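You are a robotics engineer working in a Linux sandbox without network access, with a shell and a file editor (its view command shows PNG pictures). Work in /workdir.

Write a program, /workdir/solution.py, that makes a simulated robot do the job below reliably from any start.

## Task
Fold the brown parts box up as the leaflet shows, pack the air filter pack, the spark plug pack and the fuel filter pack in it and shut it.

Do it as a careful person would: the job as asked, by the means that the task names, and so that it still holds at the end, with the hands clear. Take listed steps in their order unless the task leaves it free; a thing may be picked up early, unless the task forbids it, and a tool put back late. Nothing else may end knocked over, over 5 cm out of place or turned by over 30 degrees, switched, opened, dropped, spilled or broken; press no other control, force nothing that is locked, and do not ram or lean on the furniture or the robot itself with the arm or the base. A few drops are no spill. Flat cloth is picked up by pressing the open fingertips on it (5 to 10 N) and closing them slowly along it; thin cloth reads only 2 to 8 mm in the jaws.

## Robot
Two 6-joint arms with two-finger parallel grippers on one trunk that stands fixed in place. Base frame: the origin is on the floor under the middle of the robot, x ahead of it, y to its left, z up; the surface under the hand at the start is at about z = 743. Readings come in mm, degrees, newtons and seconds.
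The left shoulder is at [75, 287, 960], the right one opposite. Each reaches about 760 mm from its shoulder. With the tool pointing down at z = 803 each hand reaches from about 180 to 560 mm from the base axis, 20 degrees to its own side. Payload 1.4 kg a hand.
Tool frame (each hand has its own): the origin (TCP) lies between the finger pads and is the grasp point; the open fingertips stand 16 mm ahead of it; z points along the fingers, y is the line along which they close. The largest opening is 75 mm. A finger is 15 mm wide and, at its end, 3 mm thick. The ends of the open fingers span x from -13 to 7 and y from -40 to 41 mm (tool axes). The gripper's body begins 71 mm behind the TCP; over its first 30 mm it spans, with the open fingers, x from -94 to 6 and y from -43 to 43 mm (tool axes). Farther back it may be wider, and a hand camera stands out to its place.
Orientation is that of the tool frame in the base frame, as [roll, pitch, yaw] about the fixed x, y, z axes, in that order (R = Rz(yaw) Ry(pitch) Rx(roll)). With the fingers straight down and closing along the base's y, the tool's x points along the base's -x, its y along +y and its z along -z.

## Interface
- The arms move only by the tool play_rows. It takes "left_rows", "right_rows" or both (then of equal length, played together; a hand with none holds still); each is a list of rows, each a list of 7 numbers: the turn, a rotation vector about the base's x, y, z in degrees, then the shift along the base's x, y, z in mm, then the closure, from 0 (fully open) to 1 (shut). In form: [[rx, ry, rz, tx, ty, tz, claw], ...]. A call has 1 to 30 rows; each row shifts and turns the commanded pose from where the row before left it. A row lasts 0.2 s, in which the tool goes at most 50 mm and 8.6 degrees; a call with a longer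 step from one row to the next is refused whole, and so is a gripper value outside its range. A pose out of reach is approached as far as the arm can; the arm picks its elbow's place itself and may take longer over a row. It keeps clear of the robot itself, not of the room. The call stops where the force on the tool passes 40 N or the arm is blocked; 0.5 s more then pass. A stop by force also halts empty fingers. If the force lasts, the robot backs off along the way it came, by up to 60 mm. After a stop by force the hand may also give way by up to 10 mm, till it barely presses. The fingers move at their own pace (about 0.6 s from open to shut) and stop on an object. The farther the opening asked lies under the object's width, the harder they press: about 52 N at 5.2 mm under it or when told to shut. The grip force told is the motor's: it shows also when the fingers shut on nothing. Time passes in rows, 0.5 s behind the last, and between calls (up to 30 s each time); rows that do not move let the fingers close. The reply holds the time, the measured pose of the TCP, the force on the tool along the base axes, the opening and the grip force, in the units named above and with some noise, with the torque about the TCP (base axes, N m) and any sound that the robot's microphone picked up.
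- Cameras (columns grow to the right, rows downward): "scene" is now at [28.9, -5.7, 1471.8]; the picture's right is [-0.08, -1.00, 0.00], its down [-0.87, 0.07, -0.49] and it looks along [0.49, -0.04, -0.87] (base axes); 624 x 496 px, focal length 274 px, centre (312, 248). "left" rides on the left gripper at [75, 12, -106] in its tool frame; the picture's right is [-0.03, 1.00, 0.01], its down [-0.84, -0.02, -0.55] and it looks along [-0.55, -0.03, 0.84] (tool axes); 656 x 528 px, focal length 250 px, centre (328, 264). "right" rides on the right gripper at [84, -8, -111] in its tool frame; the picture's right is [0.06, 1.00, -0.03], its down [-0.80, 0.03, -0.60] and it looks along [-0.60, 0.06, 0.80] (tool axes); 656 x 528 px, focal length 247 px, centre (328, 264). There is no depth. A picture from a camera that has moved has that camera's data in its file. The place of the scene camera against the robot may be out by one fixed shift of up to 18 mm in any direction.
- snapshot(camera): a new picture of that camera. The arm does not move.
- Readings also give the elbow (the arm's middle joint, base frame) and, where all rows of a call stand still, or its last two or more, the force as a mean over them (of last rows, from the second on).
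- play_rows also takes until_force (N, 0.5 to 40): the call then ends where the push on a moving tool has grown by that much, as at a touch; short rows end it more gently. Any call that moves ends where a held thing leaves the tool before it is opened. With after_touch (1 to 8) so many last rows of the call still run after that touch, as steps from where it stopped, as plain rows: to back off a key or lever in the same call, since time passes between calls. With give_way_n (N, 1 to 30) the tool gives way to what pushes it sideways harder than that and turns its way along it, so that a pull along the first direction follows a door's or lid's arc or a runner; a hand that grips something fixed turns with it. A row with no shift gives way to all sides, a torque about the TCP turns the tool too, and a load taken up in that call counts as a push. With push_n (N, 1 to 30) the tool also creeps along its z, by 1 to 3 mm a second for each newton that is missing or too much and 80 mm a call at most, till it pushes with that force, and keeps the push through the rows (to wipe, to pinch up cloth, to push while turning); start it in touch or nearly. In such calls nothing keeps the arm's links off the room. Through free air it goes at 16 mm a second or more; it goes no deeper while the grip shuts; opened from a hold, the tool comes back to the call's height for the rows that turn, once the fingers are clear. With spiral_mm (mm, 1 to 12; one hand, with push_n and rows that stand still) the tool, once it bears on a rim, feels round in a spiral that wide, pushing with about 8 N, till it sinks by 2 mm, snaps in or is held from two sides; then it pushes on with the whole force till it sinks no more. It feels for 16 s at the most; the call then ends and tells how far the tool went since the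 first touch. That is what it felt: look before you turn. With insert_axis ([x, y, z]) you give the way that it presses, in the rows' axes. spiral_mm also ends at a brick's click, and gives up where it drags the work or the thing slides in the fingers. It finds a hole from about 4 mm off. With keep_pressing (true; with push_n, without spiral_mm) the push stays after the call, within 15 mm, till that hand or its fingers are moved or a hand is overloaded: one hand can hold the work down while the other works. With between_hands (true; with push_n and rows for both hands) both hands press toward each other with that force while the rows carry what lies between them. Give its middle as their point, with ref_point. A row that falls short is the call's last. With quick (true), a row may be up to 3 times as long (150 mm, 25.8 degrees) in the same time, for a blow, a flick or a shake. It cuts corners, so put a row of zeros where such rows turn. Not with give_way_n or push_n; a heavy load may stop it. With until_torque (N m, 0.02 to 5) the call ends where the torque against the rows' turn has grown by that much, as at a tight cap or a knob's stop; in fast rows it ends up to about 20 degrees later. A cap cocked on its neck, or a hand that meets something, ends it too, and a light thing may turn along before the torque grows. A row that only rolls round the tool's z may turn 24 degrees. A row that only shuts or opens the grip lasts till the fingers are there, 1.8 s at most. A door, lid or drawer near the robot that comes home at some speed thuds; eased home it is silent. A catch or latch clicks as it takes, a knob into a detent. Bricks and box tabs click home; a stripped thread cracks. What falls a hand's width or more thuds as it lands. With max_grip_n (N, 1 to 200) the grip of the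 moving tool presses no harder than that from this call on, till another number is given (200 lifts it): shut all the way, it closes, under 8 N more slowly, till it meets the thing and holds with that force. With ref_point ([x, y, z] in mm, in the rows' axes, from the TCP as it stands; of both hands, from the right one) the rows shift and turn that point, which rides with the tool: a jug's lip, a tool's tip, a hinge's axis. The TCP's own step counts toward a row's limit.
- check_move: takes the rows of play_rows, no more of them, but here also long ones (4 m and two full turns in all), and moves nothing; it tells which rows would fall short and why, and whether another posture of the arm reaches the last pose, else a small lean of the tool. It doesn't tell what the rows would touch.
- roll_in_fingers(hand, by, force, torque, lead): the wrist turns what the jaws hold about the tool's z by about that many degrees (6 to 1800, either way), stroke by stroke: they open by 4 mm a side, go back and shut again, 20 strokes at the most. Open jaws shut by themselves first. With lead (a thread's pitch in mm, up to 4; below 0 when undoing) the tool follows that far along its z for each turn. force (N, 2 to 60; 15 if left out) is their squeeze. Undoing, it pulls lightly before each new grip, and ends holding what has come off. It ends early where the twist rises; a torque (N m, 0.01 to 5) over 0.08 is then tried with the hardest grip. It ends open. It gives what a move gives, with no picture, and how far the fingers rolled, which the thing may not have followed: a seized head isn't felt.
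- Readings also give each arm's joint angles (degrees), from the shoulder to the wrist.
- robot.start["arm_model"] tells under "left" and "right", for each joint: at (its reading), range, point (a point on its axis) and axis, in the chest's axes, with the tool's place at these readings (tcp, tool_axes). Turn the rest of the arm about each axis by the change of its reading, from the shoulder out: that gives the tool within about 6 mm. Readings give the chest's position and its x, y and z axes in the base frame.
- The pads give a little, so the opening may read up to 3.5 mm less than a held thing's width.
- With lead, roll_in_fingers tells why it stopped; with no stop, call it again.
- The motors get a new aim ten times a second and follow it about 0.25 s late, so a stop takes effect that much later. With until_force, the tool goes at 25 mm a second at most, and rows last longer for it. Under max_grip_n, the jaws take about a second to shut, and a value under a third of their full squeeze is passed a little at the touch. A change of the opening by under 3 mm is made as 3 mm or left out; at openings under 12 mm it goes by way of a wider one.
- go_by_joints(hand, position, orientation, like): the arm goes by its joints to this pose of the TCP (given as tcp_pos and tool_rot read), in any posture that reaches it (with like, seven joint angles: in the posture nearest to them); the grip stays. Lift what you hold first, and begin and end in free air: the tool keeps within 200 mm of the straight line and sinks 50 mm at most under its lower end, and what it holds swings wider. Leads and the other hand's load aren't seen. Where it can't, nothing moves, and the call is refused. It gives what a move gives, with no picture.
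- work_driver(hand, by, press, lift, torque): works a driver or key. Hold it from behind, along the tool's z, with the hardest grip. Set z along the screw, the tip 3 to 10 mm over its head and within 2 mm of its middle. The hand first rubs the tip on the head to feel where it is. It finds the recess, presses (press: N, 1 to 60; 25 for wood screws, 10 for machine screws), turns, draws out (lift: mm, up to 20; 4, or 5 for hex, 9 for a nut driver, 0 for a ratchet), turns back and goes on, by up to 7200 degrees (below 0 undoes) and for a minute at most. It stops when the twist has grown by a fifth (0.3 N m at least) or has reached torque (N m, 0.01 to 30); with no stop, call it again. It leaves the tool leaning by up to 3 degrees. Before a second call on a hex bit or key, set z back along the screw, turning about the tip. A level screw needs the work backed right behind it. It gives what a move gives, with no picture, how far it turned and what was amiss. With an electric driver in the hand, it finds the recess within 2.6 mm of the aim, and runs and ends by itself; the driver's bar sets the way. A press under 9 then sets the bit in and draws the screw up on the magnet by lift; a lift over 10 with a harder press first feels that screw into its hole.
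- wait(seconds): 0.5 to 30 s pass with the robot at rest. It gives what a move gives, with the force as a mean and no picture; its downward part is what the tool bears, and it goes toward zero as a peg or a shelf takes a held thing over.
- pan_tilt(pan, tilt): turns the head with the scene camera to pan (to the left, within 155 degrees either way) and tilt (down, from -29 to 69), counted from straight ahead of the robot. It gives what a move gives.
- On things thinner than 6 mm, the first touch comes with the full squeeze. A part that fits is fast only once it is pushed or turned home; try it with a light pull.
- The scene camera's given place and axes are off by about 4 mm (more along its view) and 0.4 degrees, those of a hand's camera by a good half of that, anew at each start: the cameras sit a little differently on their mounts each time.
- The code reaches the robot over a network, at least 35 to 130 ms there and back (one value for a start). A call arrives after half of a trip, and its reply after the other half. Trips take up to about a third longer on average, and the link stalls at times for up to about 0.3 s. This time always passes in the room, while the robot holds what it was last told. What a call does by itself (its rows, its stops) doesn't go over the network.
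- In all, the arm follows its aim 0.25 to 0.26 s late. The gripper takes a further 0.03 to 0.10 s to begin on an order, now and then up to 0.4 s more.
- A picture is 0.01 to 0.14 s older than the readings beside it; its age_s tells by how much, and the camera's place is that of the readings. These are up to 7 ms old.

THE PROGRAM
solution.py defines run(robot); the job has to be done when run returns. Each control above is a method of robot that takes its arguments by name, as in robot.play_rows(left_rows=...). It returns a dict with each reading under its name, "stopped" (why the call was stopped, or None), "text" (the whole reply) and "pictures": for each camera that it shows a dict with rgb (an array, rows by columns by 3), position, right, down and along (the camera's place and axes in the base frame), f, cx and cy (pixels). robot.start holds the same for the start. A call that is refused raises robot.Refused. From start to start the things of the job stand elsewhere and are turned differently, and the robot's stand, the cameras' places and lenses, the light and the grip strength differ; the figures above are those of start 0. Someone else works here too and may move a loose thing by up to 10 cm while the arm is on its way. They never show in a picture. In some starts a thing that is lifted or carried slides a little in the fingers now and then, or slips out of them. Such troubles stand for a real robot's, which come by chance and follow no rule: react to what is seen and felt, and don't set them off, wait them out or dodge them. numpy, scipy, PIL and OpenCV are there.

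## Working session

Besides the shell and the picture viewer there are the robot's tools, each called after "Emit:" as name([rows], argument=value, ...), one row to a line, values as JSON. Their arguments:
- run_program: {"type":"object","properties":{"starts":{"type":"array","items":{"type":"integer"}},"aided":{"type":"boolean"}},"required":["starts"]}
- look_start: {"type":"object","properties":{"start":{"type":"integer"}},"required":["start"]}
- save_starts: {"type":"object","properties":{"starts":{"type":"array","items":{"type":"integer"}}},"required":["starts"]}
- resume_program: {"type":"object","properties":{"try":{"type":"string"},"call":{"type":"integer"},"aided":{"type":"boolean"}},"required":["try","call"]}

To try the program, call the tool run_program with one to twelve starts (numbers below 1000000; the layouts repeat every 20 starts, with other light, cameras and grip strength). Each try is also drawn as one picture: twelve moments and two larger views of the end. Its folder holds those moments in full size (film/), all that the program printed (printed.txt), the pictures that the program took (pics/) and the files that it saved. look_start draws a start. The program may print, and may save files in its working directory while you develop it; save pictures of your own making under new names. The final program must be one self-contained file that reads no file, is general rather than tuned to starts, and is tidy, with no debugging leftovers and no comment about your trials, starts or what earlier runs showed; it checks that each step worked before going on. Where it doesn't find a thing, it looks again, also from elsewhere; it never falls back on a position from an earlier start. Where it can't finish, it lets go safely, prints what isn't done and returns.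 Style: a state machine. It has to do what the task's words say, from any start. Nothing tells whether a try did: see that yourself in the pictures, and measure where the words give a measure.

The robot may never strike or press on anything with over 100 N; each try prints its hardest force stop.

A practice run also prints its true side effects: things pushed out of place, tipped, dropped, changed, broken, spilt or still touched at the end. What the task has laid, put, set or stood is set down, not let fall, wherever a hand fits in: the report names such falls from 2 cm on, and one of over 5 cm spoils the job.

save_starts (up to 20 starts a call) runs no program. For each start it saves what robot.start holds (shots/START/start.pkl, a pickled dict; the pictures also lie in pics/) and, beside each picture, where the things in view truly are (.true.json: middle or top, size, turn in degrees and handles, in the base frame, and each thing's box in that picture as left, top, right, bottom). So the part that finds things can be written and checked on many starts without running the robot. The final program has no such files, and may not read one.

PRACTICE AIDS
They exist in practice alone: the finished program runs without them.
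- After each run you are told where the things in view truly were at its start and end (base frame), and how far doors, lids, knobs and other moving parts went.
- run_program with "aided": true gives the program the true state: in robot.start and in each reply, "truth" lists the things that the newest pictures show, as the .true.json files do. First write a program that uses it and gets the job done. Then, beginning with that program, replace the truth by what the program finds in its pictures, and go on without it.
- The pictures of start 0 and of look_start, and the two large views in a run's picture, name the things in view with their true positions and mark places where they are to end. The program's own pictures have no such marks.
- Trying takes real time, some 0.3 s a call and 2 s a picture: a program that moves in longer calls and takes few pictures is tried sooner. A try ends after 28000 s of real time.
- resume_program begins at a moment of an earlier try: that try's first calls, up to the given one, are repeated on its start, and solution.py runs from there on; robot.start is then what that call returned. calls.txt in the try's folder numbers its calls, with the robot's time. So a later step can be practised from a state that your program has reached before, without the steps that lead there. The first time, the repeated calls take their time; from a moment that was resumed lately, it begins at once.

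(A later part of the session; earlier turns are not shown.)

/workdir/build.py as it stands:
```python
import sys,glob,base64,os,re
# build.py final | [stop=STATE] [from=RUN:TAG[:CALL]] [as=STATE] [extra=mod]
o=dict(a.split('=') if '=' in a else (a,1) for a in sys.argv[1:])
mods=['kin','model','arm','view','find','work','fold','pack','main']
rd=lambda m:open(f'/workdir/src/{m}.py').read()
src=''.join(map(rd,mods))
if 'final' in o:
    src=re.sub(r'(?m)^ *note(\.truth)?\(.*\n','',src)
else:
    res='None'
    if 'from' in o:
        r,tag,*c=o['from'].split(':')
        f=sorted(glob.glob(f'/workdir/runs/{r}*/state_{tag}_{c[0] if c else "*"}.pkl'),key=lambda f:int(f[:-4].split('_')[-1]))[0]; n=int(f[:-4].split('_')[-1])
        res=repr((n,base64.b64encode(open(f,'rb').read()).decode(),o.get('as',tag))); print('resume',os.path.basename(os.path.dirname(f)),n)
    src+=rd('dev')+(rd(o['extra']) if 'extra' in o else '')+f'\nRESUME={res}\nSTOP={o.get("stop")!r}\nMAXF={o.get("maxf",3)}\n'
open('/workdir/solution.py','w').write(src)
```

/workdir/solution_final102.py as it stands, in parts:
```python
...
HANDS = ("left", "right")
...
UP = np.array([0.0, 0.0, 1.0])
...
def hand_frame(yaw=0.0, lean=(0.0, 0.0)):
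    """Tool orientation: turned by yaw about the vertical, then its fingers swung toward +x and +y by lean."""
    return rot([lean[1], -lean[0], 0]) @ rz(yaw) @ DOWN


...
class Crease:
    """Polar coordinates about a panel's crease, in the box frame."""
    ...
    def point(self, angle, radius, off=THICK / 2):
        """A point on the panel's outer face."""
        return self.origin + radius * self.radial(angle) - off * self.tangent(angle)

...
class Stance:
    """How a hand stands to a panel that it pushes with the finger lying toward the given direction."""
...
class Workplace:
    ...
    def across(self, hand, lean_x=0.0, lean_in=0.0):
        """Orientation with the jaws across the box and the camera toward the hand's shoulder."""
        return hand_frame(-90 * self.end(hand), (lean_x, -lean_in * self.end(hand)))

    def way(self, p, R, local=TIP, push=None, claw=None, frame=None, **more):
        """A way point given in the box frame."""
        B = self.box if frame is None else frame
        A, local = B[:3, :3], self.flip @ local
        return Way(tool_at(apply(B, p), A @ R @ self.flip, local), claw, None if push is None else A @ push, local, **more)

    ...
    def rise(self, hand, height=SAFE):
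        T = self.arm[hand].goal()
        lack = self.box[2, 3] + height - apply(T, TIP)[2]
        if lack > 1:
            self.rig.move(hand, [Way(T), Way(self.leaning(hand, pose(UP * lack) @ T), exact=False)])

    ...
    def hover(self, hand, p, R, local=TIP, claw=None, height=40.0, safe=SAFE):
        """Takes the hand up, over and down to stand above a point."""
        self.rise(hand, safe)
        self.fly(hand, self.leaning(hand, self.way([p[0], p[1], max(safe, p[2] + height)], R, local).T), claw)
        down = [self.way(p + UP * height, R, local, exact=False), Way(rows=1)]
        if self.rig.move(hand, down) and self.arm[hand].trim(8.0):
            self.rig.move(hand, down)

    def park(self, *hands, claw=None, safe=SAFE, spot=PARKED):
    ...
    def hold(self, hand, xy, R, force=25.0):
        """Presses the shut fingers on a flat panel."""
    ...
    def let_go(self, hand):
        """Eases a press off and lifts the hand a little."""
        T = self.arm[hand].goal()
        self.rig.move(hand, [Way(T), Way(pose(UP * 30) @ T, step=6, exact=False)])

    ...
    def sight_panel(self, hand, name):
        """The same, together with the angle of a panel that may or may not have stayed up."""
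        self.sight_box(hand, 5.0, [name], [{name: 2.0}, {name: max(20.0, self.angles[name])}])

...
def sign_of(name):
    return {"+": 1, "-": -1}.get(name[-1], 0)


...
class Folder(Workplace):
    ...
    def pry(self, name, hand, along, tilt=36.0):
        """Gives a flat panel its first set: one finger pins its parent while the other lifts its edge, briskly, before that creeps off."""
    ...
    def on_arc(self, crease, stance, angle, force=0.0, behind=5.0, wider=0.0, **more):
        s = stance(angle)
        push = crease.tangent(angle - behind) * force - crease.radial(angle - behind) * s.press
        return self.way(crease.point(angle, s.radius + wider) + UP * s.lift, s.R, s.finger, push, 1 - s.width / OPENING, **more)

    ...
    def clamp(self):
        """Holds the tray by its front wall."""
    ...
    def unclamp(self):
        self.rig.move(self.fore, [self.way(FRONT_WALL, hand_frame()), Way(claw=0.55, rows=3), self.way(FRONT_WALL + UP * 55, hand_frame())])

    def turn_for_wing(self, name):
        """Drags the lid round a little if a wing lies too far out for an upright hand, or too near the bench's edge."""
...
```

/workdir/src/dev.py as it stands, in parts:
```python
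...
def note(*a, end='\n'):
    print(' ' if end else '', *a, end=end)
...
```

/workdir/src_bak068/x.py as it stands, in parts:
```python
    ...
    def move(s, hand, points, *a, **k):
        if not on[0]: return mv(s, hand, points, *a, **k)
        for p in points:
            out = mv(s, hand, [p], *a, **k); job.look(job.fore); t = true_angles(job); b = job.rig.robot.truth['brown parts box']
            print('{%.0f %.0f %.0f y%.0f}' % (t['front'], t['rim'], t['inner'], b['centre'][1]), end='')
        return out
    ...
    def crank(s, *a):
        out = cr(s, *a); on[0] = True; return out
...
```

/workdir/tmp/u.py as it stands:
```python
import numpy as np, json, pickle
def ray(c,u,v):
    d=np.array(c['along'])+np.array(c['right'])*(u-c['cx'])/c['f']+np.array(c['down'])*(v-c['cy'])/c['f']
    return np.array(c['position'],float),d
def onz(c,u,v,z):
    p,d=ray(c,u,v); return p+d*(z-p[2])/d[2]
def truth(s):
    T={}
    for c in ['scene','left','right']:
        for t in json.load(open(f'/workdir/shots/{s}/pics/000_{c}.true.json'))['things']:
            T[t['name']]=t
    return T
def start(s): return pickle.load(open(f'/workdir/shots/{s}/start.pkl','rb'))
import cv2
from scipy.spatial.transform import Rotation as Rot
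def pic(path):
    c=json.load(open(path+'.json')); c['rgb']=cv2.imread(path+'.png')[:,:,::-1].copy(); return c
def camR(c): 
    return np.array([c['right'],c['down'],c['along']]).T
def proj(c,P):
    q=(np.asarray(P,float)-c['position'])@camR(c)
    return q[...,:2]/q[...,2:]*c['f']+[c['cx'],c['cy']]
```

```bash
cd /workdir && cat src/pack.py src/arm.py
```

```text
# ---- Packing ----

PACK_GRIP = 12.0
CARRY = 85.0         # height of a carried pack's underside
CLEAR = 26.0         # height over a grasp at which the fingers are clear of the pack
DRAW = 75.0          # how far a pack is drawn over the bench to bring it into reach
SLOTS = {"air filter pack": -2.0, "spark plug pack": -57.0, "fuel filter pack": 56.0}


def grasp(pack, turn, pitch, roll):
    """Tool pose in the pack's frame; a positive pitch leans the hand toward its camera."""
    return tool_at([0, 0, pack.size[2] - 10 + abs(roll) / 5], rz(turn) @ DOWN @ ry(-pitch) @ rx(roll), np.array([0, 0, 8.0]))


def raised(T, height):
    return pose(UP * height) @ T


def above(T):
    """The pose from which a hand comes down on T; near the robot's body it lies farther out."""
    p = T[:3, 3] * LEVEL
    out = p - np.clip(p, 40 - np.array(TRUNK), np.array(TRUNK) - 40)
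    return pose(unit(out) * np.interp(np.linalg.norm(out), (90, 150), (35, 0))) @ raised(T, CARRY)


class Packer(Folder):
    """The moves with the packs."""

    def __init__(self, robot):
        super().__init__(robot)
        self.packs = {}
        self.load = None                 # the hand that holds a pack, and the pose in which it took it
        self.decoys = []                 # places where something only had a pack's colour
        self.balked = Counter()          # grasps with which a hand has not got down to a pack

    def seek(self, names):
        """Finds packs; it looks on until each shows clearly."""
        best = {}
        for view in itertools.chain(self.look_around(), self.look_beside()):
            for name in names:
                found = [pack for pack in find_packs(view, name, self.box[2, 3])
                         if sum(n == name and gap(T, pack.T)[0] < 30 for n, T in self.decoys) < 2]
                if found and (name not in best or found[0].misfit < best[name].misfit):
                    best[name] = found[0]
                    note("seek", name, found[0].T[:2, 3], found[0].size, round(found[0].misfit, 1), len(found))
            if len(best) == len(names) and all(pack.misfit < 3.2 for pack in best.values()):
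                break
        self.packs.update(best)
        self.park(*HANDS)
        if len(best) < len(names):
            raise Trouble(f"the {min(set(names) - set(best))} is not to be seen")

    def plan_grasp(self, pack, goals, boxed, hands=HANDS):
        """The easiest hand, grasp and goal with which a pack can be taken to one of the goals."""
        body = np.array([[x, y, -80] for x in (-100, 110) for y in (-50, 50)])

        def cost(choice):
            hand, how = choice
            crowded = np.clip(10 - self.bench.room(apply(pack.T @ grasp(pack, *how), body)), 0, 40).sum()
            return abs(how[1]) + 3 * abs(how[2]) + 0.4 * crowded + (self.arm[hand].side * pack.T[1, 3] < 0) * 15 + 20 * self.balked[hand, how[0], how[2]] ** 2

        def fits(hand, T):
            return all(self.arm[hand].solve_anew(P) is not None for P in (pose([-5, 0, 0]) @ T, pose([5, 0, 0]) @ above(T)))

        def free(hand, T):
            postures = [self.arm[hand].solve_anew(P) for P in (above(T), raised(T, CLEAR), T)]
            return all(q is not None for q in postures) and (T[0, 3] > 320 or self.rig.clears_body(hand, *postures))

        choices = [(hand, (turn, pitch, roll)) for hand in hands for turn in (0, 180)
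                   for pitch in range(-10 if boxed else -40, 31, 10) for roll in (0, -8, 8, -16, 16)]
        for hand, how in sorted(choices, key=cost):
            taking = pack.T @ grasp(pack, *how)
            if gap(pack.T, pose(self.arm[hand].chain.point[0]))[0] < 740 and fits(hand, taking):
                either_way = (T @ pose(R=rz(turn)) for T in goals for turn in (0, 180))
                goal = first(T for T in either_way if fits(hand, T @ grasp(pack, *how[:2], 0)))
                if goal is not None and free(hand, taking):
                    return hand, how, goal
        return None

    def sight(self, hand, name, near):
        """The pack as this hand's camera sees it, turned like the given pose; None if it doesn't."""
        for pack in find_packs(self.look(hand), name, self.box[2, 3]):
            if gap(pack.T, near)[0] < 140:
                pack.T = pack.T @ pose(R=rz(180 * (gap(pack.T, near)[1] > 90)))
                note("sight", name, pack.T[:2, 3], np.array(gap(pack.T, near)), pack.size, round(pack.misfit, 1))
                return pack
        return None

    def reach(self, hand, T, height):
        """Comes down on a pose from above, making up for how far the hand trails; gives the height that is lacking."""
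        arm, lag = self.arm[hand], np.zeros(3)
        for _ in range(2):
            self.rig.move(hand, [Way(pose(lag) @ raised(T, height), step=15, rows=2, exact=False)])
            lag = np.clip(lag + 0.8 * (raised(T, height) - arm.true_pose())[:3, 3], -6, 6)
        self.rig.move(hand, [Way(pose(lag) @ T, step=7, exact=False)])
        return arm.true_pose()[2, 3] - T[2, 3]

    def draw_in(self, name, pack):
        """Draws a pack that no grasp reaches a little way over the bench, with the shut fingers behind it; False if it can't."""
        hand = HANDS[int(pack.T[1, 3] < 0)]
        arm = self.arm[hand]
        out = (pack.T[:3, 3] - arm.chain.point[0]) * LEVEL
        way = unit(out) if np.linalg.norm(out) < 400 else -unit(out)

        def hook(pack, R, drawn=0.0):
            half = (pack.size / 2 / (np.abs(way @ pack.T[:3, :3]) + 1e-6)).min()
            return tool_at(pack.T[:3, 3] + way * (drawn - half - 8) + UP * 7, R)

        def suits(R):
            postures = [arm.solve_anew(T) for T in (above(hook(pack, R)), hook(pack, R, -5), hook(pack, R, DRAW))]
            return all(q is not None for q in postures) and self.rig.clears_body(hand, *postures)

        heading = np.degrees(np.arctan2(way[1], way[0]))
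        R = first(filter(suits, (hand_frame(heading + turn, -way * lean) for lean in range(10, 51, 5) for turn in (-90, 90))))
        if R is None:
            return False
        self.rise(hand)
        self.fly(hand, above(hook(pack, R)), 1.0)
        self.rig.rest()
        pack = self.sight(hand, name, pack.T)
        if pack is None or self.bench.depth(pack.T[:3, 3] + way * DRAW) < 20:
            return False
        note("draw", hand, way, rotvec(R @ DOWN))
        self.reach(hand, hook(pack, R), CLEAR)
        note.truth(self, hand)
        self.rig.move(hand, [Way(hook(pack, R, DRAW), step=6, exact=False), Way(raised(hook(pack, R, DRAW - 10), CLEAR), step=8, exact=False)])
        note.truth(self, hand)
        return True

    def pick(self, name, goals, boxed):
        """Takes a pack up; gives the hand, and the pose in which it is to set the pack down."""
        pack, hands = self.packs[name], HANDS
        for _ in range(4):
            plan = self.plan_grasp(pack, goals, boxed, hands)
            if plan is None:
                if not self.draw_in(name, pack):
                    self.decoys.append((name, pack.T))
                raise Trouble(f"the {name} lay where no grasp reaches it")
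            hand, how, goal = plan
            hands, expected = (hand,), pack.T
            self.fly(hand, above(pack.T @ grasp(pack, *how)), 0.0)
            self.rig.rest()
            pack = self.sight(hand, name, expected)
            if pack is None:
                self.decoys.append((name, expected))
                raise Trouble(f"the {name} is not where it was seen")
            if gap(pack.T, expected)[0] < 12 and gap(pack.T, expected)[1] < 10:
                break
        note("pick", hand, how)
        arm, T = self.arm[hand], pack.T @ grasp(pack, *how)
        self.rig.grip(hand, max(0.0, 1 - (pack.size[1] + 24) / OPENING))
        if self.reach(hand, T, CLEAR) > 7:
            self.balked[hand, how[0], how[2]] += 1
            raise Trouble(f"the fingers have not got down round the {name}")
        self.balked.clear()
        self.rig.move(hand, [Way(claw=1.0), Way(rows=9)], max_grip_n=PACK_GRIP)
        note("width", arm.width, pack.size[1])
        if abs(arm.width - pack.size[1] + 1) > 6:
            self.release(hand)
            raise Trouble(f"the {name} is not between the fingers")
        self.load = hand, T
        return hand, goal @ grasp(pack, *how[:2], 0)

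    def release(self, hand):
        arm = self.arm[hand]
        self.load, self.rig.carrying = None, False
        self.rig.move(hand, [Way(claw=max(0.0, 1 - (arm.width + 9) / OPENING)), Way(rows=4)])
        self.rig.move(hand, [Way(raised(arm.goal(), CLEAR), step=7, exact=False), Way(above(arm.goal()), exact=False)], max_grip_n=200)

    def move_pack(self, name, goals, boxed=False):
        """Carries a pack to the first of the goals that can be reached; gives the pack as the hand then sees it."""
        hand, T = self.pick(name, goals, boxed)
        arm, width = self.arm[hand], self.arm[hand].width

        def check_hold():
            if arm.width < width - 6:
                self.load = None
                raise Trouble(f"the {name} has slipped out of the fingers")

        self.rig.carrying = True
        self.rig.move(hand, [Way(P, step=15, exact=False) for P in (raised(arm.goal(), CLEAR), above(arm.goal()))])
        check_hold()
        q = arm.solve_anew(above(T))
        if abs(q[0] - arm.q[0]) > 100:
            self.fly(hand, self.leaning(hand, pose([310, 310 * arm.side, T[2, 3] + CARRY], arm.chain.fk((q + arm.q) / 2)[:3, :3])))
        self.fly(hand, above(T))
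        check_hold()
        lack = self.reach(hand, T, 58 if boxed else 20)
        note("lack", round(lack, 1), arm.width)
        check_hold()
        if lack > 19:
            raise Trouble(f"the {name} has come down on something")
        self.release(hand)
        self.rig.rest()
        return self.sight(hand, name, T @ pose(R=DOWN))

    def put_back(self):
        """Returns a pack that is still in the fingers to where it was taken."""
        (hand, T), self.load = self.load, None
        if self.arm[hand].width > 12:
            self.rise(hand, CARRY + 15)
            self.fly(hand, above(T))
            self.reach(hand, T, 20)
        self.release(hand)

    def free_spots(self, name, busy, count=8):
        """Poses on the bare bench where a pack is out of the way and easy to take, the handiest first."""
        pack = self.packs[name]
        taken = busy | self.bench.cover([p.corners() for n, p in self.packs.items() if n != name], 24)
        outline = np.array([[x, y, 0] for x in (-0.5, -0.25, 0, 0.25, 0.5) for y in (-0.5, 0, 0.5)]) * pack.size
        spots = []
        for x, y, side, yaw in itertools.product(range(200, 661, 15), range(120, 601, 15), (-1, 1), (0, -45, 45, 90)):
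            T = flat_pose([x, y * side, self.box[2, 3], yaw])
            P = apply(T, outline)
            depth, room = self.bench.depth(P).min(), self.bench.room(P).min()
            if depth > 10 and room > 15 and np.hypot(x - 60, y - 300) < 600 and not taken[self.bench.cell(P)].any():
                tight = max(0, 25 - depth) + max(0, 40 - room) / 2
                spots.append((10 * tight + np.hypot(x - 390, y - 380) + 0.3 * gap(T, pack.T)[0] + abs(yaw) / 3, side, T))
        spots.sort(key=lambda spot: spot[0])
        return [T for side in np.sign(pack.T[1, 3]) * np.array([1, -1]) for T in [T for _, s, T in spots if s == side][:count]]

    def work_zone(self, *frames):
        """The cells that the card passes on its way through the frames, and those that the hands need round the last."""
        hands = apply(frames[-1], [[x, y, 0] for x in (-190, 190) for y in (-255, 385)])
        return self.bench.cover([shape for B in frames for shape in blank_shapes(B)], 14) | self.bench.cover([hands])

    def is_boxed(self, name, pack):
        """Whether a pack lies low in the tray, clear of the wings, the flap and the other packs' places."""
        corners = apply(inv(self.box), pack.corners())
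        return bool((np.abs(corners - [0, 3, 0]) < (86, 70, 40)).all()) and abs(corners[:, 0].mean() - SLOTS[name]) < 12

    def box_pack(self, name):
        """Lays a pack lengthwise in its third of the tray, by way of a better place if it lies awkwardly."""
        slot = pose(apply(self.box, [SLOTS[name], 0, 1]), self.box[:3, :3] @ rz(90) @ self.flip)

        def handy(T):
            pack = copy.copy(self.packs[name])
            pack.T = T
            return self.plan_grasp(pack, [slot], True) is not None

        if not handy(self.packs[name].T):
            on_lid = [pose(self.box[:3, :3] @ [x - SLOTS[name], 200, 0]) @ slot for x in (0, -45)]
            spots = self.free_spots(name, self.work_zone(self.box), 40)[::5] + on_lid
            self.move_pack(name, [T for T in spots if gap(T, self.packs[name].T)[0] > 20 and handy(T)])
            self.seek([name])
        pack = self.move_pack(name, [slot], True)
        if pack is None:
            self.seek([name])
        if not self.is_boxed(name, pack or self.packs[name]):
            raise Trouble(f"the {name} does not lie in its place in the box")


# ---- Arms ----

HANDS = ("left", "right")
TIP = np.array([4.0, 0.0, 16.0])     # end of the shut fingers, tool frame
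OPENING = 75.0
UP = np.array([0.0, 0.0, 1.0])
LEVEL = np.array([1.0, 1.0, 0.0])
HAND_CORNERS = np.array([[0, 86, -80], [0, -86, -80], [110, 0, -106], [100, 30, -135], [100, -30, -135], [-110, 0, -80]], float)
TRUNK = (152.0, 410.0, 922.0)        # the robot's body reaches this far ahead, sideways and up
PLAY = 0.14
SAG = 1.5
STIFFNESS = np.array([80.0, 75.0, 80.0, 13.0, 10.0, 10.0])


class Trouble(Exception):
    """A step cannot be carried out."""


def first(results):
    return next((r for r in results if r is not None), None)


def between(A, B, t):
    return pose(A[:3, 3] + (B[:3, 3] - A[:3, 3]) * t, rot(rotvec(B[:3, :3] @ A[:3, :3].T) * t) @ A[:3, :3])


def row_between(A, B):
    return np.r_[rotvec(B[:3, :3] @ A[:3, :3].T), B[:3, 3] - A[:3, 3]]


def gap(A, B):
    turn, shift = np.split(row_between(A, B), 2)
    return np.linalg.norm(shift), np.linalg.norm(turn)


def tool_at(point, R, local=TIP):
    """Tool pose with orientation R that puts a point of the tool at the given place."""
    return pose(np.asarray(point, float) - R @ local, R)


def near_trunk(T):
    return (np.abs(apply(T, HAND_CORNERS)) < TRUNK).all(1).any()


class Way:
    """A way point: true tool pose, closure, and the force that the fingertips are to exert there."""

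    def __init__(self, T=None, claw=None, push=None, at=TIP, step=None, rows=1, exact=True):
        self.T, self.claw, self.push, self.at, self.step, self.rows = T, claw, push, at, step, rows
        self.exact = exact               # if not, what lies out of reach on the way there is left out
        self.also = None                 # a second point and its force


class Arm:
    """One arm: its readings, its commanded pose and the calibration that links them to the truth."""

    def __init__(self, name, start):
        self.name = name
        self.side = 1 if name == "left" else -1
        chest = pose(start["chest position"], np.array(start["chest axes"]).T)
        self.chain = Chain(start["arm_model"][name], chest)
        self.base_offset = np.zeros(6)   # true joint angles less their readings, over all postures
        self.offset = np.zeros(6)        # and in the present one
        self.mount = np.zeros(6)         # the camera's shift and turn on its bracket
        self.claw = 0.0
        self.swing = 0.0                 # way the first joint last turned, for its play
        self.q_read = None
        self.read(start)
        self.sync(np.zeros(6))
        self.doubt = 0.0

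    def read(self, reply):
        n = self.name
        q = np.array(reply[n + "_joint angles"], float)[JOINTS]
        if self.q_read is not None:
            self.swing = float(np.clip(self.swing + (q[0] - self.q_read[0]) / PLAY, -1, 1))
        self.q_read = q
        R = Rot.from_euler("xyz", reply[n + "_tool_rot"], degrees=True).as_matrix()
        self.as_read = pose(reply[n + "_tcp_pos"], R)
        self.force = np.array(reply.get(n + "_mean force", reply[n + "_contact_force"]), float)
        self.width = float(reply[n + "_grip_width"])

    def sync(self, push):
        """Reckons the commanded pose from the readings, after a call that fell short."""
        self.q, self.push, self.doubt = self.q_read.copy(), push, 1.0
        self.aim = self.chain.fk(self.q + self.wind_up(self.q, push))

    def trim(self, slack=np.inf):
        """In free air, draws a commanded pose that is in doubt toward the measured one; True if it was off by more than the slack."""
        off = gap(self.aim, self.as_read)[0] > slack
        share = 1.0 if off else self.doubt
        self.aim, self.doubt = between(self.aim, pose(UP * SAG) @ self.as_read, share), share / (1 + share)
        return off

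    def wind_up(self, q, push):
        """How far to command the soft joints past q so that the fingertips push with this force."""
        if not np.any(push):
            return np.zeros(6)
        T, points, axes = self.chain.frames(q)
        torque = (np.cross(axes, T[:3, 3] - points) @ push[:3] + axes @ push[3:]) / 1000
        return np.degrees(torque / STIFFNESS)

    def state(self):
        _, points, axes = self.chain.frames(self.q_read)
        return points, axes, self.as_read.copy(), self.swing

    def true_pose(self, state=None, offset=None):
        points, axes, T, swing = state or self.state()
        dq = (self.offset if offset is None else offset) - np.array([PLAY * swing, 0, 0, 0, 0, 0])
        for j in range(5, -1, -1):
            T = turn_about(points[j], axes[j], dq[j]) @ T
        return T

    def goal(self):
        """Where the tool truly is if it has reached its command."""
        return self.chain.fk(self.q + self.offset)

    def solve(self, T, q=None):
        """Commanded joint angles for a true pose, or None if out of reach."""
        q, miss = self.chain.ik(T, (self.q if q is None else q) + self.offset)
        q = q - self.offset
        return q if miss < 0.5 and self.chain.margin(q) > 0.5 and q[2] > 8 and not near_trunk(T) else None

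    def leans(self, T, local, most):
        """The pose, and then the same leaned more and more about a point of the tool, the way that eases the reach."""
        point = apply(T, local)
        toward = (self.chain.point[0] - point) * LEVEL
        axis = unit(np.cross(UP, toward)) if np.linalg.norm(toward) > 370 else np.array([0.0, 1.0, 0.0])
        return (turn_about(point, axis, angle) @ T for angle in np.arange(0, most + 1, 2.0))

    def solve_anew(self, T):
        """The same, from the usual elbow-up posture."""
        shoulder = self.chain.point[0]
        wrist = apply(T, [-44, 0, -190]) - shoulder
        heading = np.degrees(np.arctan2(wrist[1], wrist[0]))
        turn = heading * np.sign(self.chain.axis[0][2])
        for roll in (0, 80, -80):
            q = self.solve(T, np.array([turn, 45, 85, 50, 90, roll], float))
            if q is not None:
                return q
        return None


class Rig:
    """The robot, moved in calibrated coordinates."""

    def __init__(self, robot):
        self.robot = robot
        self.arm = {h: Arm(h, robot.start) for h in HANDS}
        self.clicks = 0
        self.stopped = None
        self.carrying = False            # a card that gives way between the jaws is not a lost load

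    def take(self, reply):
        for arm in self.arm.values():
            arm.read(reply)
        self.stopped = reply["stopped"]
        self.clicks += sum(line.count("click") for line in reply["text"].splitlines() if line.startswith("heard"))
        return reply

    def play(self, tracks, **options):
        """Plays lists of (joint angles, closure, push), one entry a row. False if the robot stopped short."""
        done, count = 0, max(map(len, tracks.values()))
        while done < count:
            rows, entry = {h: [] for h in tracks}, []
            while done < count:
                states = {h: track[min(done, len(track) - 1)] for h, track in tracks.items()}
                ends = {h: self.arm[h].chain.fk(q + self.arm[h].wind_up(q, push)) for h, (q, _, push) in states.items()}
                shift, turn = np.max([gap(self.arm[h].aim, T) for h, T in ends.items()], 0)
                pieces = int(max(shift / 48, turn / 8.3) / (3 if options.get("quick") else 1)) + 1
                if len(entry) + pieces > 30:
                    break
                for h, T in ends.items():
                    arm = self.arm[h]
                    arm.q, arm.claw, arm.push = states[h]
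                    step = row_between(arm.aim, T) / pieces
                    rows[h] += [[*step.tolist(), float(np.clip(arm.claw, 0, 1))]] * pieces
                    arm.aim = T
                done += 1
                entry += [done] * pieces
            reply = self.take(self.robot.play_rows(**{h + "_rows": r for h, r in rows.items()}, **options))
            if self.stopped or "out of reach" in reply["text"]:
                for h in {*tracks, *re.findall(r"stopped in row \d+ \((left|right)", reply["text"])}:
                    self.arm[h].sync(self.arm[h].push * (not self.stopped))
                slipped = re.search(r"row (\d+).*held thing left", reply["text"])
                if self.carrying or not slipped:
                    return False
                done = entry[min(int(slipped.group(1)), len(entry)) - 1]
                done -= done == count and len(entry) > 1
        return True

    def track(self, hand, points, step=30.0, turn=6.0):
        """Rows through way points, in straight pieces."""
        arm = self.arm[hand]
        T, q, c, F = arm.goal(), arm.q, arm.claw, arm.push
        out = []
        for w in points:
            goal = T if w.T is None else w.T
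            c1 = c if w.claw is None else w.claw
            F1 = np.zeros(6) if w.push is None else np.r_[w.push, np.cross(goal[:3, :3] @ w.at, w.push)]
            if w.also:
                F1 = F1 + np.r_[w.also[1], np.cross(goal[:3, :3] @ w.also[0], w.also[1])]
            shift, angle = gap(T, goal)
            n = max(int(max(shift / (w.step or step), angle / turn, np.linalg.norm((F1 - F)[:3]) / 5) - 1e-6) + 1, w.rows)
            for k in range(1, n + 1):
                reached = first(arm.solve(P, q) for P in arm.leans(between(T, goal, k / n), w.at, 8 if w.exact else 20))
                if reached is None and w.exact and shift + angle > 0.1:
                    raise Trouble(f"the {hand} hand cannot reach {np.round(goal[:3, 3])}")
                q = q if reached is None else reached
                out.append((q, c + (c1 - c) * k / n, F + (F1 - F) * k / n))
            T, c, F = goal, c1, F1
        return out

    def move(self, hand, points, step=30.0, turn=6.0, **options):
        return self.play({hand: self.track(hand, points, step, turn)}, **options)

    def joint_track(self, hand, q_goal, claw=None):
        """Rows that turn the joints evenly, bowed out as far as it takes to pass the robot's body."""
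        arm = self.arm[hand]
        middle = (arm.q + q_goal) / 2

        def curve(n):
            return [arm.q + (q_goal - arm.q) * t + 4 * t * (1 - t) * bow for t in np.linspace(0, 1, n + 1)]

        for out in range(0, 81, 20):
            bow = arm.chain.ik(pose([out, 0, out / 2]) @ arm.chain.fk(middle), middle)[0] - middle
            if not any(near_trunk(arm.chain.fk(q + arm.offset)) for q in curve(14)[1:-1]):
                break
        n = 1
        while True:
            Ts = [arm.chain.fk(q) for q in curve(n)]
            worst = max(max(d / 40, a / 7.5) for d, a in map(gap, Ts, Ts[1:]))
            if worst <= 1:
                return [(q, arm.claw if claw is None else claw, np.zeros(6)) for q in curve(n)[1:]]
            n = max(n + 1, int(n * worst))

    def clears_body(self, hand, over, near, down):
        """Asks the robot whether the arm keeps well clear of its body on its way to three postures in turn."""
        arm, flight = self.arm[hand], [q for q, _, _ in self.joint_track(hand, over)]
        nearer = pose([-7, -7 * arm.side, 0])
        descent = [*np.linspace(over, near, 6), *np.linspace(near, down, 3)[1:]]
        poses = [arm.aim] + [arm.chain.fk(q) for q in flight[::1 + len(flight) // 15]] + [nearer @ arm.chain.fk(q) for q in descent]
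        rows = [[*row_between(A, B).tolist(), 0.0] for A, B in zip(poses, poses[1:])]
        return "robot's body" not in self.robot.check_move(**{hand + "_rows": rows})["text"]

    def grip(self, hand, claw, **options):
        return self.play({hand: [(self.arm[hand].q, claw, self.arm[hand].push)] * 2}, **options)

    def rest(self, seconds=0.5):
        self.take(self.robot.wait(seconds=seconds))

    def look(self, camera):
        picture = self.robot.snapshot(camera=camera)["pictures"][camera]
        return View(picture, self.arm.get(camera))
```

```bash
cd /workdir && ls runs | head -12; for d in $(ls runs | head -3); do echo $d; ls runs/$d/pics | head -40; done; cat tmp/lib.py | head -60
```

```text
002_start1
003_start14
004_start7
005_start7
006_start7
007_start7
008_start7
009_start7
010_start7
011_start7
012_start7
013_start7
002_start1
003_start14
004_start7
import sys; sys.path.insert(0,'/workdir/tmp')
from u import *
for _n in ('kin','model','arm','view','find'): exec(compile(open(f'/workdir/src/{_n}.py').read(),_n,'exec'))
np.set_printoptions(suppress=True,linewidth=200,precision=2)
import glob
def note(*a,**k): pass
def views(run):
    d=glob.glob(f'/workdir/runs/{run}*')[0]; V=pickle.load(open(d+'/views.pkl','rb')); fs=sorted(glob.glob(d+'/pics/*.png'),key=lambda f:int(f.split('/')[-1].split('_')[0])); fs=fs[-len(V):]
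    st=start(7); arms={h:Arm(h,st) for h in HANDS}
    tint=None
    for r,f in zip(V,fs):
        assert r['cam'] in f
        v=View.__new__(View); v.rgb=cv2.imread(f)[...,::-1].copy(); v.log=np.log(v.rgb.astype(np.float32)+6); v.f=r['f']; v.centre=r['centre']; v.arm=arms.get(r['cam']); v.name=r['cam']
        v.camera=lambda *a,C=r['C']:C; v.gripper=cv2.imdecode(r['gripper'],0); v.slope=v.bench=None; v.r=r
        for h,(T,w,q) in r['hands'].items():
            if h!=v.name: a=arms[h]; a.width=w; a.q_read=q; a.as_read=T; v.hide(a)
        if tint is None and r['n']>=7 and v.arm is None: tint=bench_tint(v,inv(v.camera())@r['box']@stacked_poses(r['angles']))
        v.tint=r.get('tint',USUAL_TINT if tint is None else tint)
        yield v
def align(v,box,angles):
    x=np.zeros(6); S=stacked_poses(angles); T=inv(v.camera())@box
    f=lambda x:T@small_pose(x)@S
    for reach in (10,5,3) if v.arm else (4,3,3):
        m,n=match_edges(v,f(x),reach); x,e=gauss_newton(lambda x:misses(v,f(x),m),x,0,np.array([3,3,1.5,.3,.3,1]),max(.6,reach/5))
    return box@small_pose(x),x,(abs(e)<1.2).sum()/max(n,40)
def overlay(v,box,angles,size=(400,320)):
    P=inv(v.camera())@box@stacked_poses(angles); Q=place(P,EDGE_OWNER,EDGE); uv=v.pixels(Q[in_sight(P,Q)]); m=v.rgb[...,::-1]
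    if v.arm is None: c=v.project(apply(box,[0,60,0])).astype(int); o=c-[110,88]; k=size[0]/220; m=m[o[1]:o[1]+176,o[0]:o[0]+220]
    else: o=0; k=size[0]/656
    m=cv2.resize(m,size,interpolation=cv2.INTER_CUBIC); m=cv2.convertScaleAbs(m,alpha=min(2,235/np.percentile(m,97)))
    for p in (uv-o+.5)*k-.5:
        if 0<=p[0]<size[0]-1 and 0<=p[1]<size[1]-1: m[int(round(p[1])),int(round(p[0]))]=(255,255,0)
    return m if v.arm is None else m[::-1,::-1]
def sheet(ims,cols=3):
    ims=list(ims)
    while len(ims)%cols: ims.append(ims[0]*0)
    cv2.imwrite('/workdir/tmp/a.png',np.vstack([np.hstack(ims[i:i+cols]) for i in range(0,len(ims),cols)]))ls: cannot access 'runs/002_start1/pics': No such file or directory
ls: cannot access 'runs/003_start14/pics': No such file or directory
ls: cannot access 'runs/004_start7/pics': No such file or directory
```

```bash
cd /workdir && ls runs/002_start1 runs/003_start14 | head -40; ls start0/pics; df -h . | tail -1; ls runs/097_start120 runs/097_start120/film; cat start0/pics/000_scene.json | head -30
```

```text
runs/002_start1:
calls.txt
film.png
printed.txt
solution.py

runs/003_start14:
calls.txt
film.png
printed.txt
solution.py
000_left.json
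000_left.png
000_right.json
000_right.png
000_scene.json
000_scene.png
/dev/vda        252G   11G   71G  13% /
runs/097_start120:
calls.txt
film
film.png
pics
printed.txt
solution.py
state_clear_23.pkl
state_clear_45.pkl
state_ears_220.pkl
state_ears_311.pkl
state_ears_383.pkl
state_front_384.pkl
state_lock_455.pkl
state_pack_465.pkl
state_place_46.pkl
state_place_62.pkl
state_place_80.pkl
state_sides_114.pkl
state_trouble_254.pkl
state_wings_528.pkl
views.pkl

runs/097_start120/film:
00_0s.png
01_52s.png
02_82s.png
03_141s.png
04_217s.png
05_325s.png
06_379s.png
07_470s.png
08_539s.png
09_632s.png
10_670s.png
11_728s.png
{"position": [28.9, -5.7, 1471.8], "right": [-0.0762, -0.9971, 0.0], "down": [-0.8703, 0.0665, -0.488], "along": [0.4865, -0.0372, -0.8729], "f": 273.7, "cx": 312.0, "cy": 248.0, "age_s": 0.078}
```

View /workdir/start0/pics/000_scene.png

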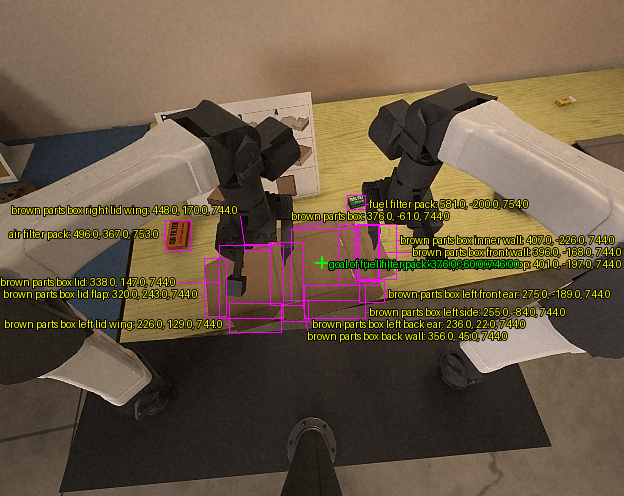

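```bash
cd /workdir && ls runs/097_start120/pics | head -30 | tr '\n' ' '; python3 -c "
import cv2,glob
fs=sorted(glob.glob('runs/097_start120/pics/*_scene.png'))
im=cv2.imread(fs[1]); print(fs[1],im.shape)
c=im[80:220,160:350]; c=cv2.resize(c,None,fx=5,fy=5,interpolation=cv2.INTER_CUBIC); cv2.imwrite('tmp/a.png',c)
"
```

```text
000_left.json 000_left.png 000_right.json 000_right.png 000_scene.json 000_scene.png 003_scene.json 003_scene.png 007_left.json 007_left.png 010_left.json 010_left.png 017_right.json 017_right.png 020_right.json 020_right.png 024_scene.json 024_scene.png 026_scene.json 026_scene.png 027_scene.json 027_scene.png 031_right.json 031_right.png 049_right.json 049_right.png 053_scene.json 053_scene.png 054_scene.json 054_scene.png runs/097_start120/pics/003_scene.png (496, 624, 3)
```

View /workdir/tmp/a.png

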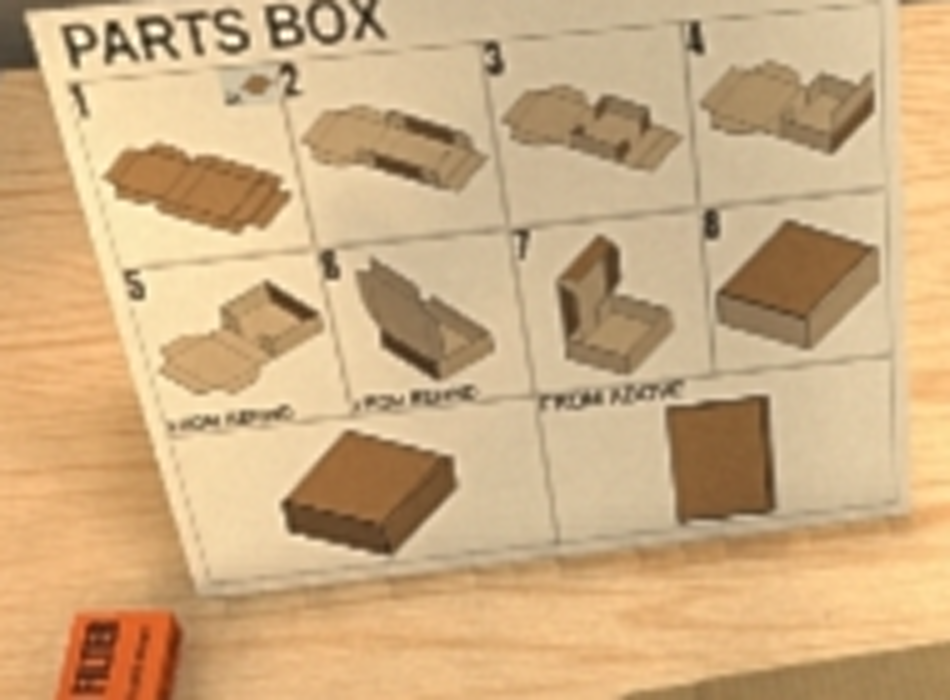

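```bash
cd /workdir && cat src/x.py src/y.py q.sh f.sh; cat > src/e1.py <<'EOF'

def back_lifting(a):
    return Stance(hand_frame(0, (0, -38)), (0, -1, 0), np.interp(a, (0, 10, 35, 60, 90), (248, 236, 215, 190, 172)), 0.0, np.interp(a, (3, 15), (2, 0)))
def exp(self):
    self.park(*HANDS)
    for name in ("wing+", "wing-", "flap"):
        if name != "flap": self.turn_for_wing(name)
        self.pry(name, self.aft, 235 * abs(sign_of(name)), 32.0)
    self.park(self.aft)
    self.clamp()
    return "exp2"
def exp2(self):
    hand, back, R = self.aft, Crease("back", {}), back_lifting(0).R
    f = back_lifting(0).finger
    self.hover(hand, np.array([0, 346.0, 0]), R, f, 1.0)
    self.sight_panel(hand, "flap")
    self.rig.move(hand, [self.way((0, 346, 5), R, f, exact=False), self.way((0, 340, -1), R, f, rows=2, exact=False), self.way((0, 331, -1), R, f, (0, -3, 0), rows=3, exact=False)])
    note.truth(self, "scene")
    for stop in (15, 30, 50, 70, 95):
        self.crank(hand, back, back_lifting, stop, 1.0, 5.0, 6.0)
        note.truth(self, "scene")
    self.rig.move(hand, [self.on_arc(back, back_lifting, a) for a in (90, 80, 70, 60)])
    note.truth(self, "scene")
    self.rig.move(hand, [self.way(back.point(a, r), R, f, step=12) for a, r in ((50, 215), (40, 235), (30, 255), (25, 280))])
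    self.rise(hand, 230)
    note.truth(self, "scene")
    return "exp3"
def exp3(self):
    hand, back, R = self.aft, Crease("back", {}), hand_frame(0, (0, 0))
    self.hover(hand, back.point(65, 200), R, claw=1.0, safe=230)
    self.rig.move(hand, [self.way(back.point(a, 200, -2), R, step=15) for a in range(60, -1, -10)] + [self.way(back.point(0, 200, -2), R, push=-UP * 5, rows=3)])
    note.truth(self, "scene")
    self.rig.move(hand, [self.way(back.point(a, 200, -2), R, step=15) for a in range(0, 61, 10)])
    self.park(hand, safe=230)
    note.truth(self, "scene")
    self.unclamp()
    note.truth(self, "scene")
    return "exp4"
def exp4(self):
    self.hover(self.fore, np.array([0, 130.0, 100]), self.across(self.fore, 5, 32), claw=1.0)
    self.hold(self.fore, (0, 160), self.across(self.fore, 5, 32))
    note.truth(self, "scene", self.aft)
    self.let_go(self.fore)
    self.park(self.fore, safe=200)
    note.truth(self, "scene", self.aft)
    return "done"
for _f in (exp, exp2, exp3, exp4): setattr(Job, _f.__name__, _f)
EOF
python3 build.py from=097_start120:pack as=exp extra=e1 maxf=1
```

```text
_pry=Job.pry; _skipped=set()
def _p(job,name,*a):
    if name in ('wing-','flap') and name not in _skipped:
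        _skipped.add(name); job.angles[name]=11.0; return
    return _pry(job,name,*a)
Job.pry=_p

_load = load_state
def load_state(robot):
    job = _load(robot)
    for a in job.arm.values():
        a.read(robot.start); a.sync(np.zeros(6)); a.claw = 1 - a.width / 75; a.trim()
    job.packed = ['air filter pack', 'spark plug pack']
    print(job.take_stock('pack'), job.place_of(job.box))
    _truth(job)
    return job
#!/bin/bash
# q.sh RUN [grep pattern]: compact log
for d in $(ls -d runs/${1}*); do echo "## $d"; sed -z -E 's/ *# [0-9]+ stops so far[^\n]*\n//g' $d/printed.txt | sed 's/ *$//' | grep -v '^$' | grep -v -E '^  survey|\^|^    |^  File|Traceback' | grep -E "${2:-.}" | sed -E 's/\[ +/[/g; s/  +/ /g; s/\. / /g; s/\.\]/]/g; s/ filter pack| plug pack//g; s/the commanded pose is now the measured one//' | cut -c1-${W:-170}; done
W=${W:-260} ./q.sh $1 "${2:-.}" | sed -E 's/ ?T ([a-z_:+-]+ )?n[0-9]+ ([-0-9]+ [-0-9]+) [0-9]+ ([-0-9]+) [0-9]+ d \[[^]]*\]/ T \1\2 \3/' | grep -v -E "^T (air|spark|fuel)"
resume 097_start120 465
```

Emit:
resume_program(try="097_start120", call=465, aided=true)

```text
start 120: the program ran to its end; ended at 768 s after 102 calls; force stops 0; side effects: none; picture: runs/103_start120/film.png
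truly, at the start (base frame, mm): brown parts box middle [376.0, -61.0, 744.0], turned 11.0 degrees; air filter pack middle [496.0, 367.0, 753.0], turned 2.0 degrees; brown parts box inside top [376.0, -60.0, 746.0], turned 11.0 degrees; spark plug pack middle [508.0, -373.0, 756.0], turned -12.0 degrees; fuel filter pack middle [581.0, -200.0, 754.0], turned -77.0 degrees; brown parts box back wall middle [356.0, 45.0, 744.0], turned to -0.0 degrees (shut 90.0, open 0.0); brown parts box lid middle [338.0, 147.0, 744.0], turned to 0.0 degrees (shut 90.0, open 0.0); brown parts box left lid wing middle [226.0, 129.0, 744.0], turned to 0.0 degrees (shut 90.0, open 0.0); brown parts box left back ear middle [236.0, 22.0, 744.0], turned to 0.0 degrees (shut 90.0, open 0.0); brown parts box lid flap middle [320.0, 243.0, 744.0], turned to 0.0 degrees (shut 90.0, open 0.0); brown parts box right lid wing middle [448.0, 170.0, 744.0], turned to 0.0 degrees (shut 90.0, open 0.0); brown parts box right back ear middle [477.0, 67.0, 744.0], turned to 0.0 degrees (shut 90.0, open 0.0); brown parts box left side middle [255.0, -84.0, 744.0], turned to 0.0 degrees (shut 90.0, open 0.0); brown parts box right side middle [497.0, -39.0, 744.0], turned to 0.0 degrees (shut 90.0, open 0.0); brown parts box front wall middle [396.0, -168.0, 744.0], turned to -0.0 degrees (shut 90.0, open 0.0); brown parts box left front ear middle [275.0, -189.0, 744.0], turned to -0.0 degrees (shut 90.0, open 0.0)
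truly, at the end (base frame, mm): brown parts box middle [381.0, -78.0, 744.0], turned -2.0 degrees; air filter pack middle [496.0, 367.0, 753.0], turned 2.0 degrees; brown parts box inside top [381.0, -76.0, 746.0], turned -2.0 degrees; spark plug pack middle [508.0, -373.0, 756.0], turned -12.0 degrees; fuel filter pack middle [393.0, -366.0, 754.0], turned -180.0 degrees; brown parts box lid flap middle [393.0, 227.0, 782.0], turned to 19.4 degrees (shut 90.0, open 0.0); brown parts box wall top middle [378.0, -156.0, 797.0], turned to 88.7 degrees (shut 90.0, open 0.0); brown parts box front wall middle [378.0, -159.0, 771.0], turned to 89.5 degrees (shut 90.0, open 0.0); brown parts box left lid wing middle [278.0, 139.0, 765.0], turned to 15.8 degrees (shut 90.0, open 0.0); brown parts box inner wall middle [378.0, -152.0, 771.0], turned to 90.5 degrees (shut 90.0, open 0.0); brown parts box lid middle [389.0, 132.0, 759.0], turned to 6.4 degrees (shut 90.0, open 0.0); brown parts box left side middle [284.0, -74.0, 771.0], turned to 89.3 degrees (shut 90.0, open 0.0); brown parts box right lid wing middle [501.0, 130.0, 765.0], turned to 16.8 degrees (shut 90.0, open 0.0); brown parts box right side middle [478.0, -81.0, 771.0], turned to 89.3 degrees (shut 90.0, open 0.0)
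truly, parts that move: brown parts box back wall turns from 90 (shut) to 0 (open) degrees: -0 at the start, -4.9 to 10.4 on the way, 2.7 at the end; brown parts box lid turns from 90 (shut) to 0 (open) degrees: 0 at the start, 0 to 87.2 on the way, 6.4 at the end; brown parts box left lid wing turns from 90 (shut) to 0 (open) degrees: 0 at the start, 0 to 15.8 on the way, 15.8 at the end; brown parts box left back ear turns from 90 (shut) to 0 (open) degrees: 0 at the start, -21 to 163.2 on the way, 87.3 at the end; brown parts box lid flap turns from 90 (shut) to 0 (open) degrees: 0 at the start, 0 to 41.5 on the way, 19.4 at the end; brown parts box right lid wing turns from 90 (shut) to 0 (open) degrees: 0 at the start, 0 to 41.8 on the way, 16.8 at the end; brown parts box right back ear turns from 90 (shut) to 0 (open) degrees: 0 at the start, -23.5 to 161.6 on the way, 83.7 at the end; brown parts box left side turns from 90 (shut) to 0 (open) degrees: 0 at the start, 0 to 144 on the way, 89.3 at the end
```

```bash
cd /workdir && ./f.sh 103_start120
```

```text
## runs/103_start120
== exp call 465 t 633.3
 turn wing+ 0
 locate left 0.86 [1.1 0.4] {}
 pry 0 60.5 46.5 locate left 0.89 [1.2 -0.5] {'wing+': 14}
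 saw 14 T 381 -75 -2 rim=90 inner=89 front=90 fear+=90 fear-=90 side+=89 side-=89 bear-=88 bear+=84 wing+=17
 turn wing- 0
 locate left 0.86 [0.8 1.2] {}
 pry 0 62.9 44.6 locate left 0.8 [0.1 -0.2] {'wing-': 12}
 saw 12 T 381 -76 -3 wing-=16
 locate left 0.92 [-0 0] {}
 pry 0 62.9 48.0 locate left 0.91 [0.1 -3.8] {'flap': 18}
 saw 18 T 381 -80 -2 flap=18
 locate right 0.79 [-1.1 -2 ] {}
 wall 8.7
 T end 381 -78 -2
== exp2 call 505 t 694.4
 locate left 0.78 [-0.8 0.9] {'flap': -3}
 T 381 -78 -2
 7/1/4 11/1/8 16/0/9
 T 381 -78 -2 lid=8 flap=33
 20/1/10 24/1/10 28/1/7
 T 381 -78 -2 lid=16 flap=35
 33/1/4 37/1/3 42/1/1 46/0/2 50/0/3
 T 381 -78 -2 lid=31 flap=20
 56/1/4 61/1/4 67/0/2 72/0/2
 T 381 -78 -2 lid=62
 78/1/3 83/1/2 88/0/2 93/0/1 97/0/0
 T 381 -78 -2 lid=87
 T 381 -78 -2 lid=58
 T 381 -78 -2 back=10 lid=39
 T end 381 -78 -2
== exp3 call 541 t 727.6
 T 381 -78 -2 lid=-0
 T 381 -78 -2 back=2 lid=8
 T 381 -78 -2
 T end 381 -78 -2
== exp4 call 553 t 748.6
 hold right [0 -5.3 -4.2] [-0.7 -1.3 26.2]
 T 381 -77 -2 lid=0
 T 381 -78 -2 lid=6
 T end 381 -78 -2
FINAL done rim=89 inner=90 front=90 fear+=90 fear-=90 side+=89 side-=89 bear-=87 bear+=84 back=3 lid=6 flap=19 wing-=16 wing+=17
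```

```bash
cd /workdir; for r in 097_start120 097_start126 097_start131 094_start50 094_start51 094_start52 094_start54 094_start55; do ./f.sh $r | grep -A14 '== back' | grep -E '^ (flap|T |[0-9]+/)' | cut -c1-200; echo; done
```

```text
 flap 2.6
 flap 2.6
 T 400 -82 -1 lid=13 flap=48
 5/0/1 9/0/2 12/0/1 16/0/1 19/0/1 23/0/1 26/0/1 30/0/2 33/0/2 36/0/2 40/0/0 43/0/0 46/0/0 49/0/-1 52/0/-2 55/0/-2 58/0/-2 62/0/-3 66/0/-3 70/0/-2 74/0/-1 78/0/-1 81/0/-2 85/0/-2 89/0/-3 93/0/-2
 11/2/3 16/1/2 21/1/2 25/1/-0
 T 400 -82 -1 back=90 lid=25 flap=56
 T raise_back 400 -82 -1 back=52 lid=9
 T end 400 -82 -1
 T 400 -85 -1 bear-=90 back=90 lid=55 bear+=90

 flap 2.4
 flap 2.6
 T 394 -83 -1 front=90 lid=13 flap=49
 6/0/1 11/0/1 16/0/1 20/0/1 25/0/1 29/0/1 33/0/1 37/0/1 42/0/1 46/0/1 50/0/1 54/0/-0 58/0/-1 63/0/-1 67/0/1 72/0/1 76/0/1 81/0/1 86/0/0 91/0/-0 96/0/-0
 15/2/6 20/1/5 26/1/7
 T 394 -83 -1 back=90 lid=26 flap=60
 T raise_back 394 -83 -1 lid=10
 T end 394 -83 -1 back=53
 T 394 -83 -1 bear-=90 back=90 lid=55 bear+=90

 flap 2.6
 flap 2.4
 T 400 -80 1 lid=13 flap=49
 5/0/1 10/0/1 13/0/0 17/0/0 21/0/-1 25/0/-1 28/0/-1 32/0/-2 35/0/-2 39/0/-2 42/0/-3 46/0/-3 49/0/-3 53/0/-3 57/0/-2 61/0/-3 65/0/-0 69/0/-1 74/0/-0 79/0/-1 84/0/-2 88/0/-2 93/0/-3
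 12/2/2 18/1/3 25/1/5
 T 400 -80 1 back=90 lid=26 flap=63
 T raise_back 400 -80 1 back=54 lid=10
 T end 400 -80 1
 T 401 -83 0 back=90 lid=57

 flap 7.8
 flap 2.3
 T 394 -84 -1 front=90 lid=12 flap=48
 8/0/3 13/0/3 18/0/3 23/0/4 28/0/4 32/0/4 37/0/4 41/0/4 45/0/4 49/0/3 53/0/2 57/0/2 61/0/1 65/0/2 69/0/3 73/0/4 78/0/4 82/0/4 86/0/3 90/0/2 94/0/2
 12/2/8 17/1/7 22/1/3 26/1/7
 T 394 -84 -1 back=90 lid=27 flap=62
 T raise_back 394 -84 -1 lid=10
 T end 394 -83 -1 back=53
 T 394 -85 -2 bear-=90 back=90 lid=54 bear+=90

 flap 2.6
 flap 2.6
 T 416 87 -178 lid=12 flap=48
 7/0/-1 12/0/-0 16/0/0 20/0/0 24/0/0 29/0/0 33/0/1 36/0/1 40/0/1 44/0/1 48/0/-1 52/0/-1 55/0/-1 59/0/-1 63/0/-3 67/0/-2 71/0/-0 76/0/1 81/0/2 85/0/2 90/0/1 94/0/0
 13/2/8 19/1/6 25/1/5
 T 416 87 -178 back=90 lid=24 flap=64
 T raise_back 416 87 -178 back=53 lid=10
 T end 417 87 -178
 T 417 89 -178 back=90 bear+=90 lid=54
```

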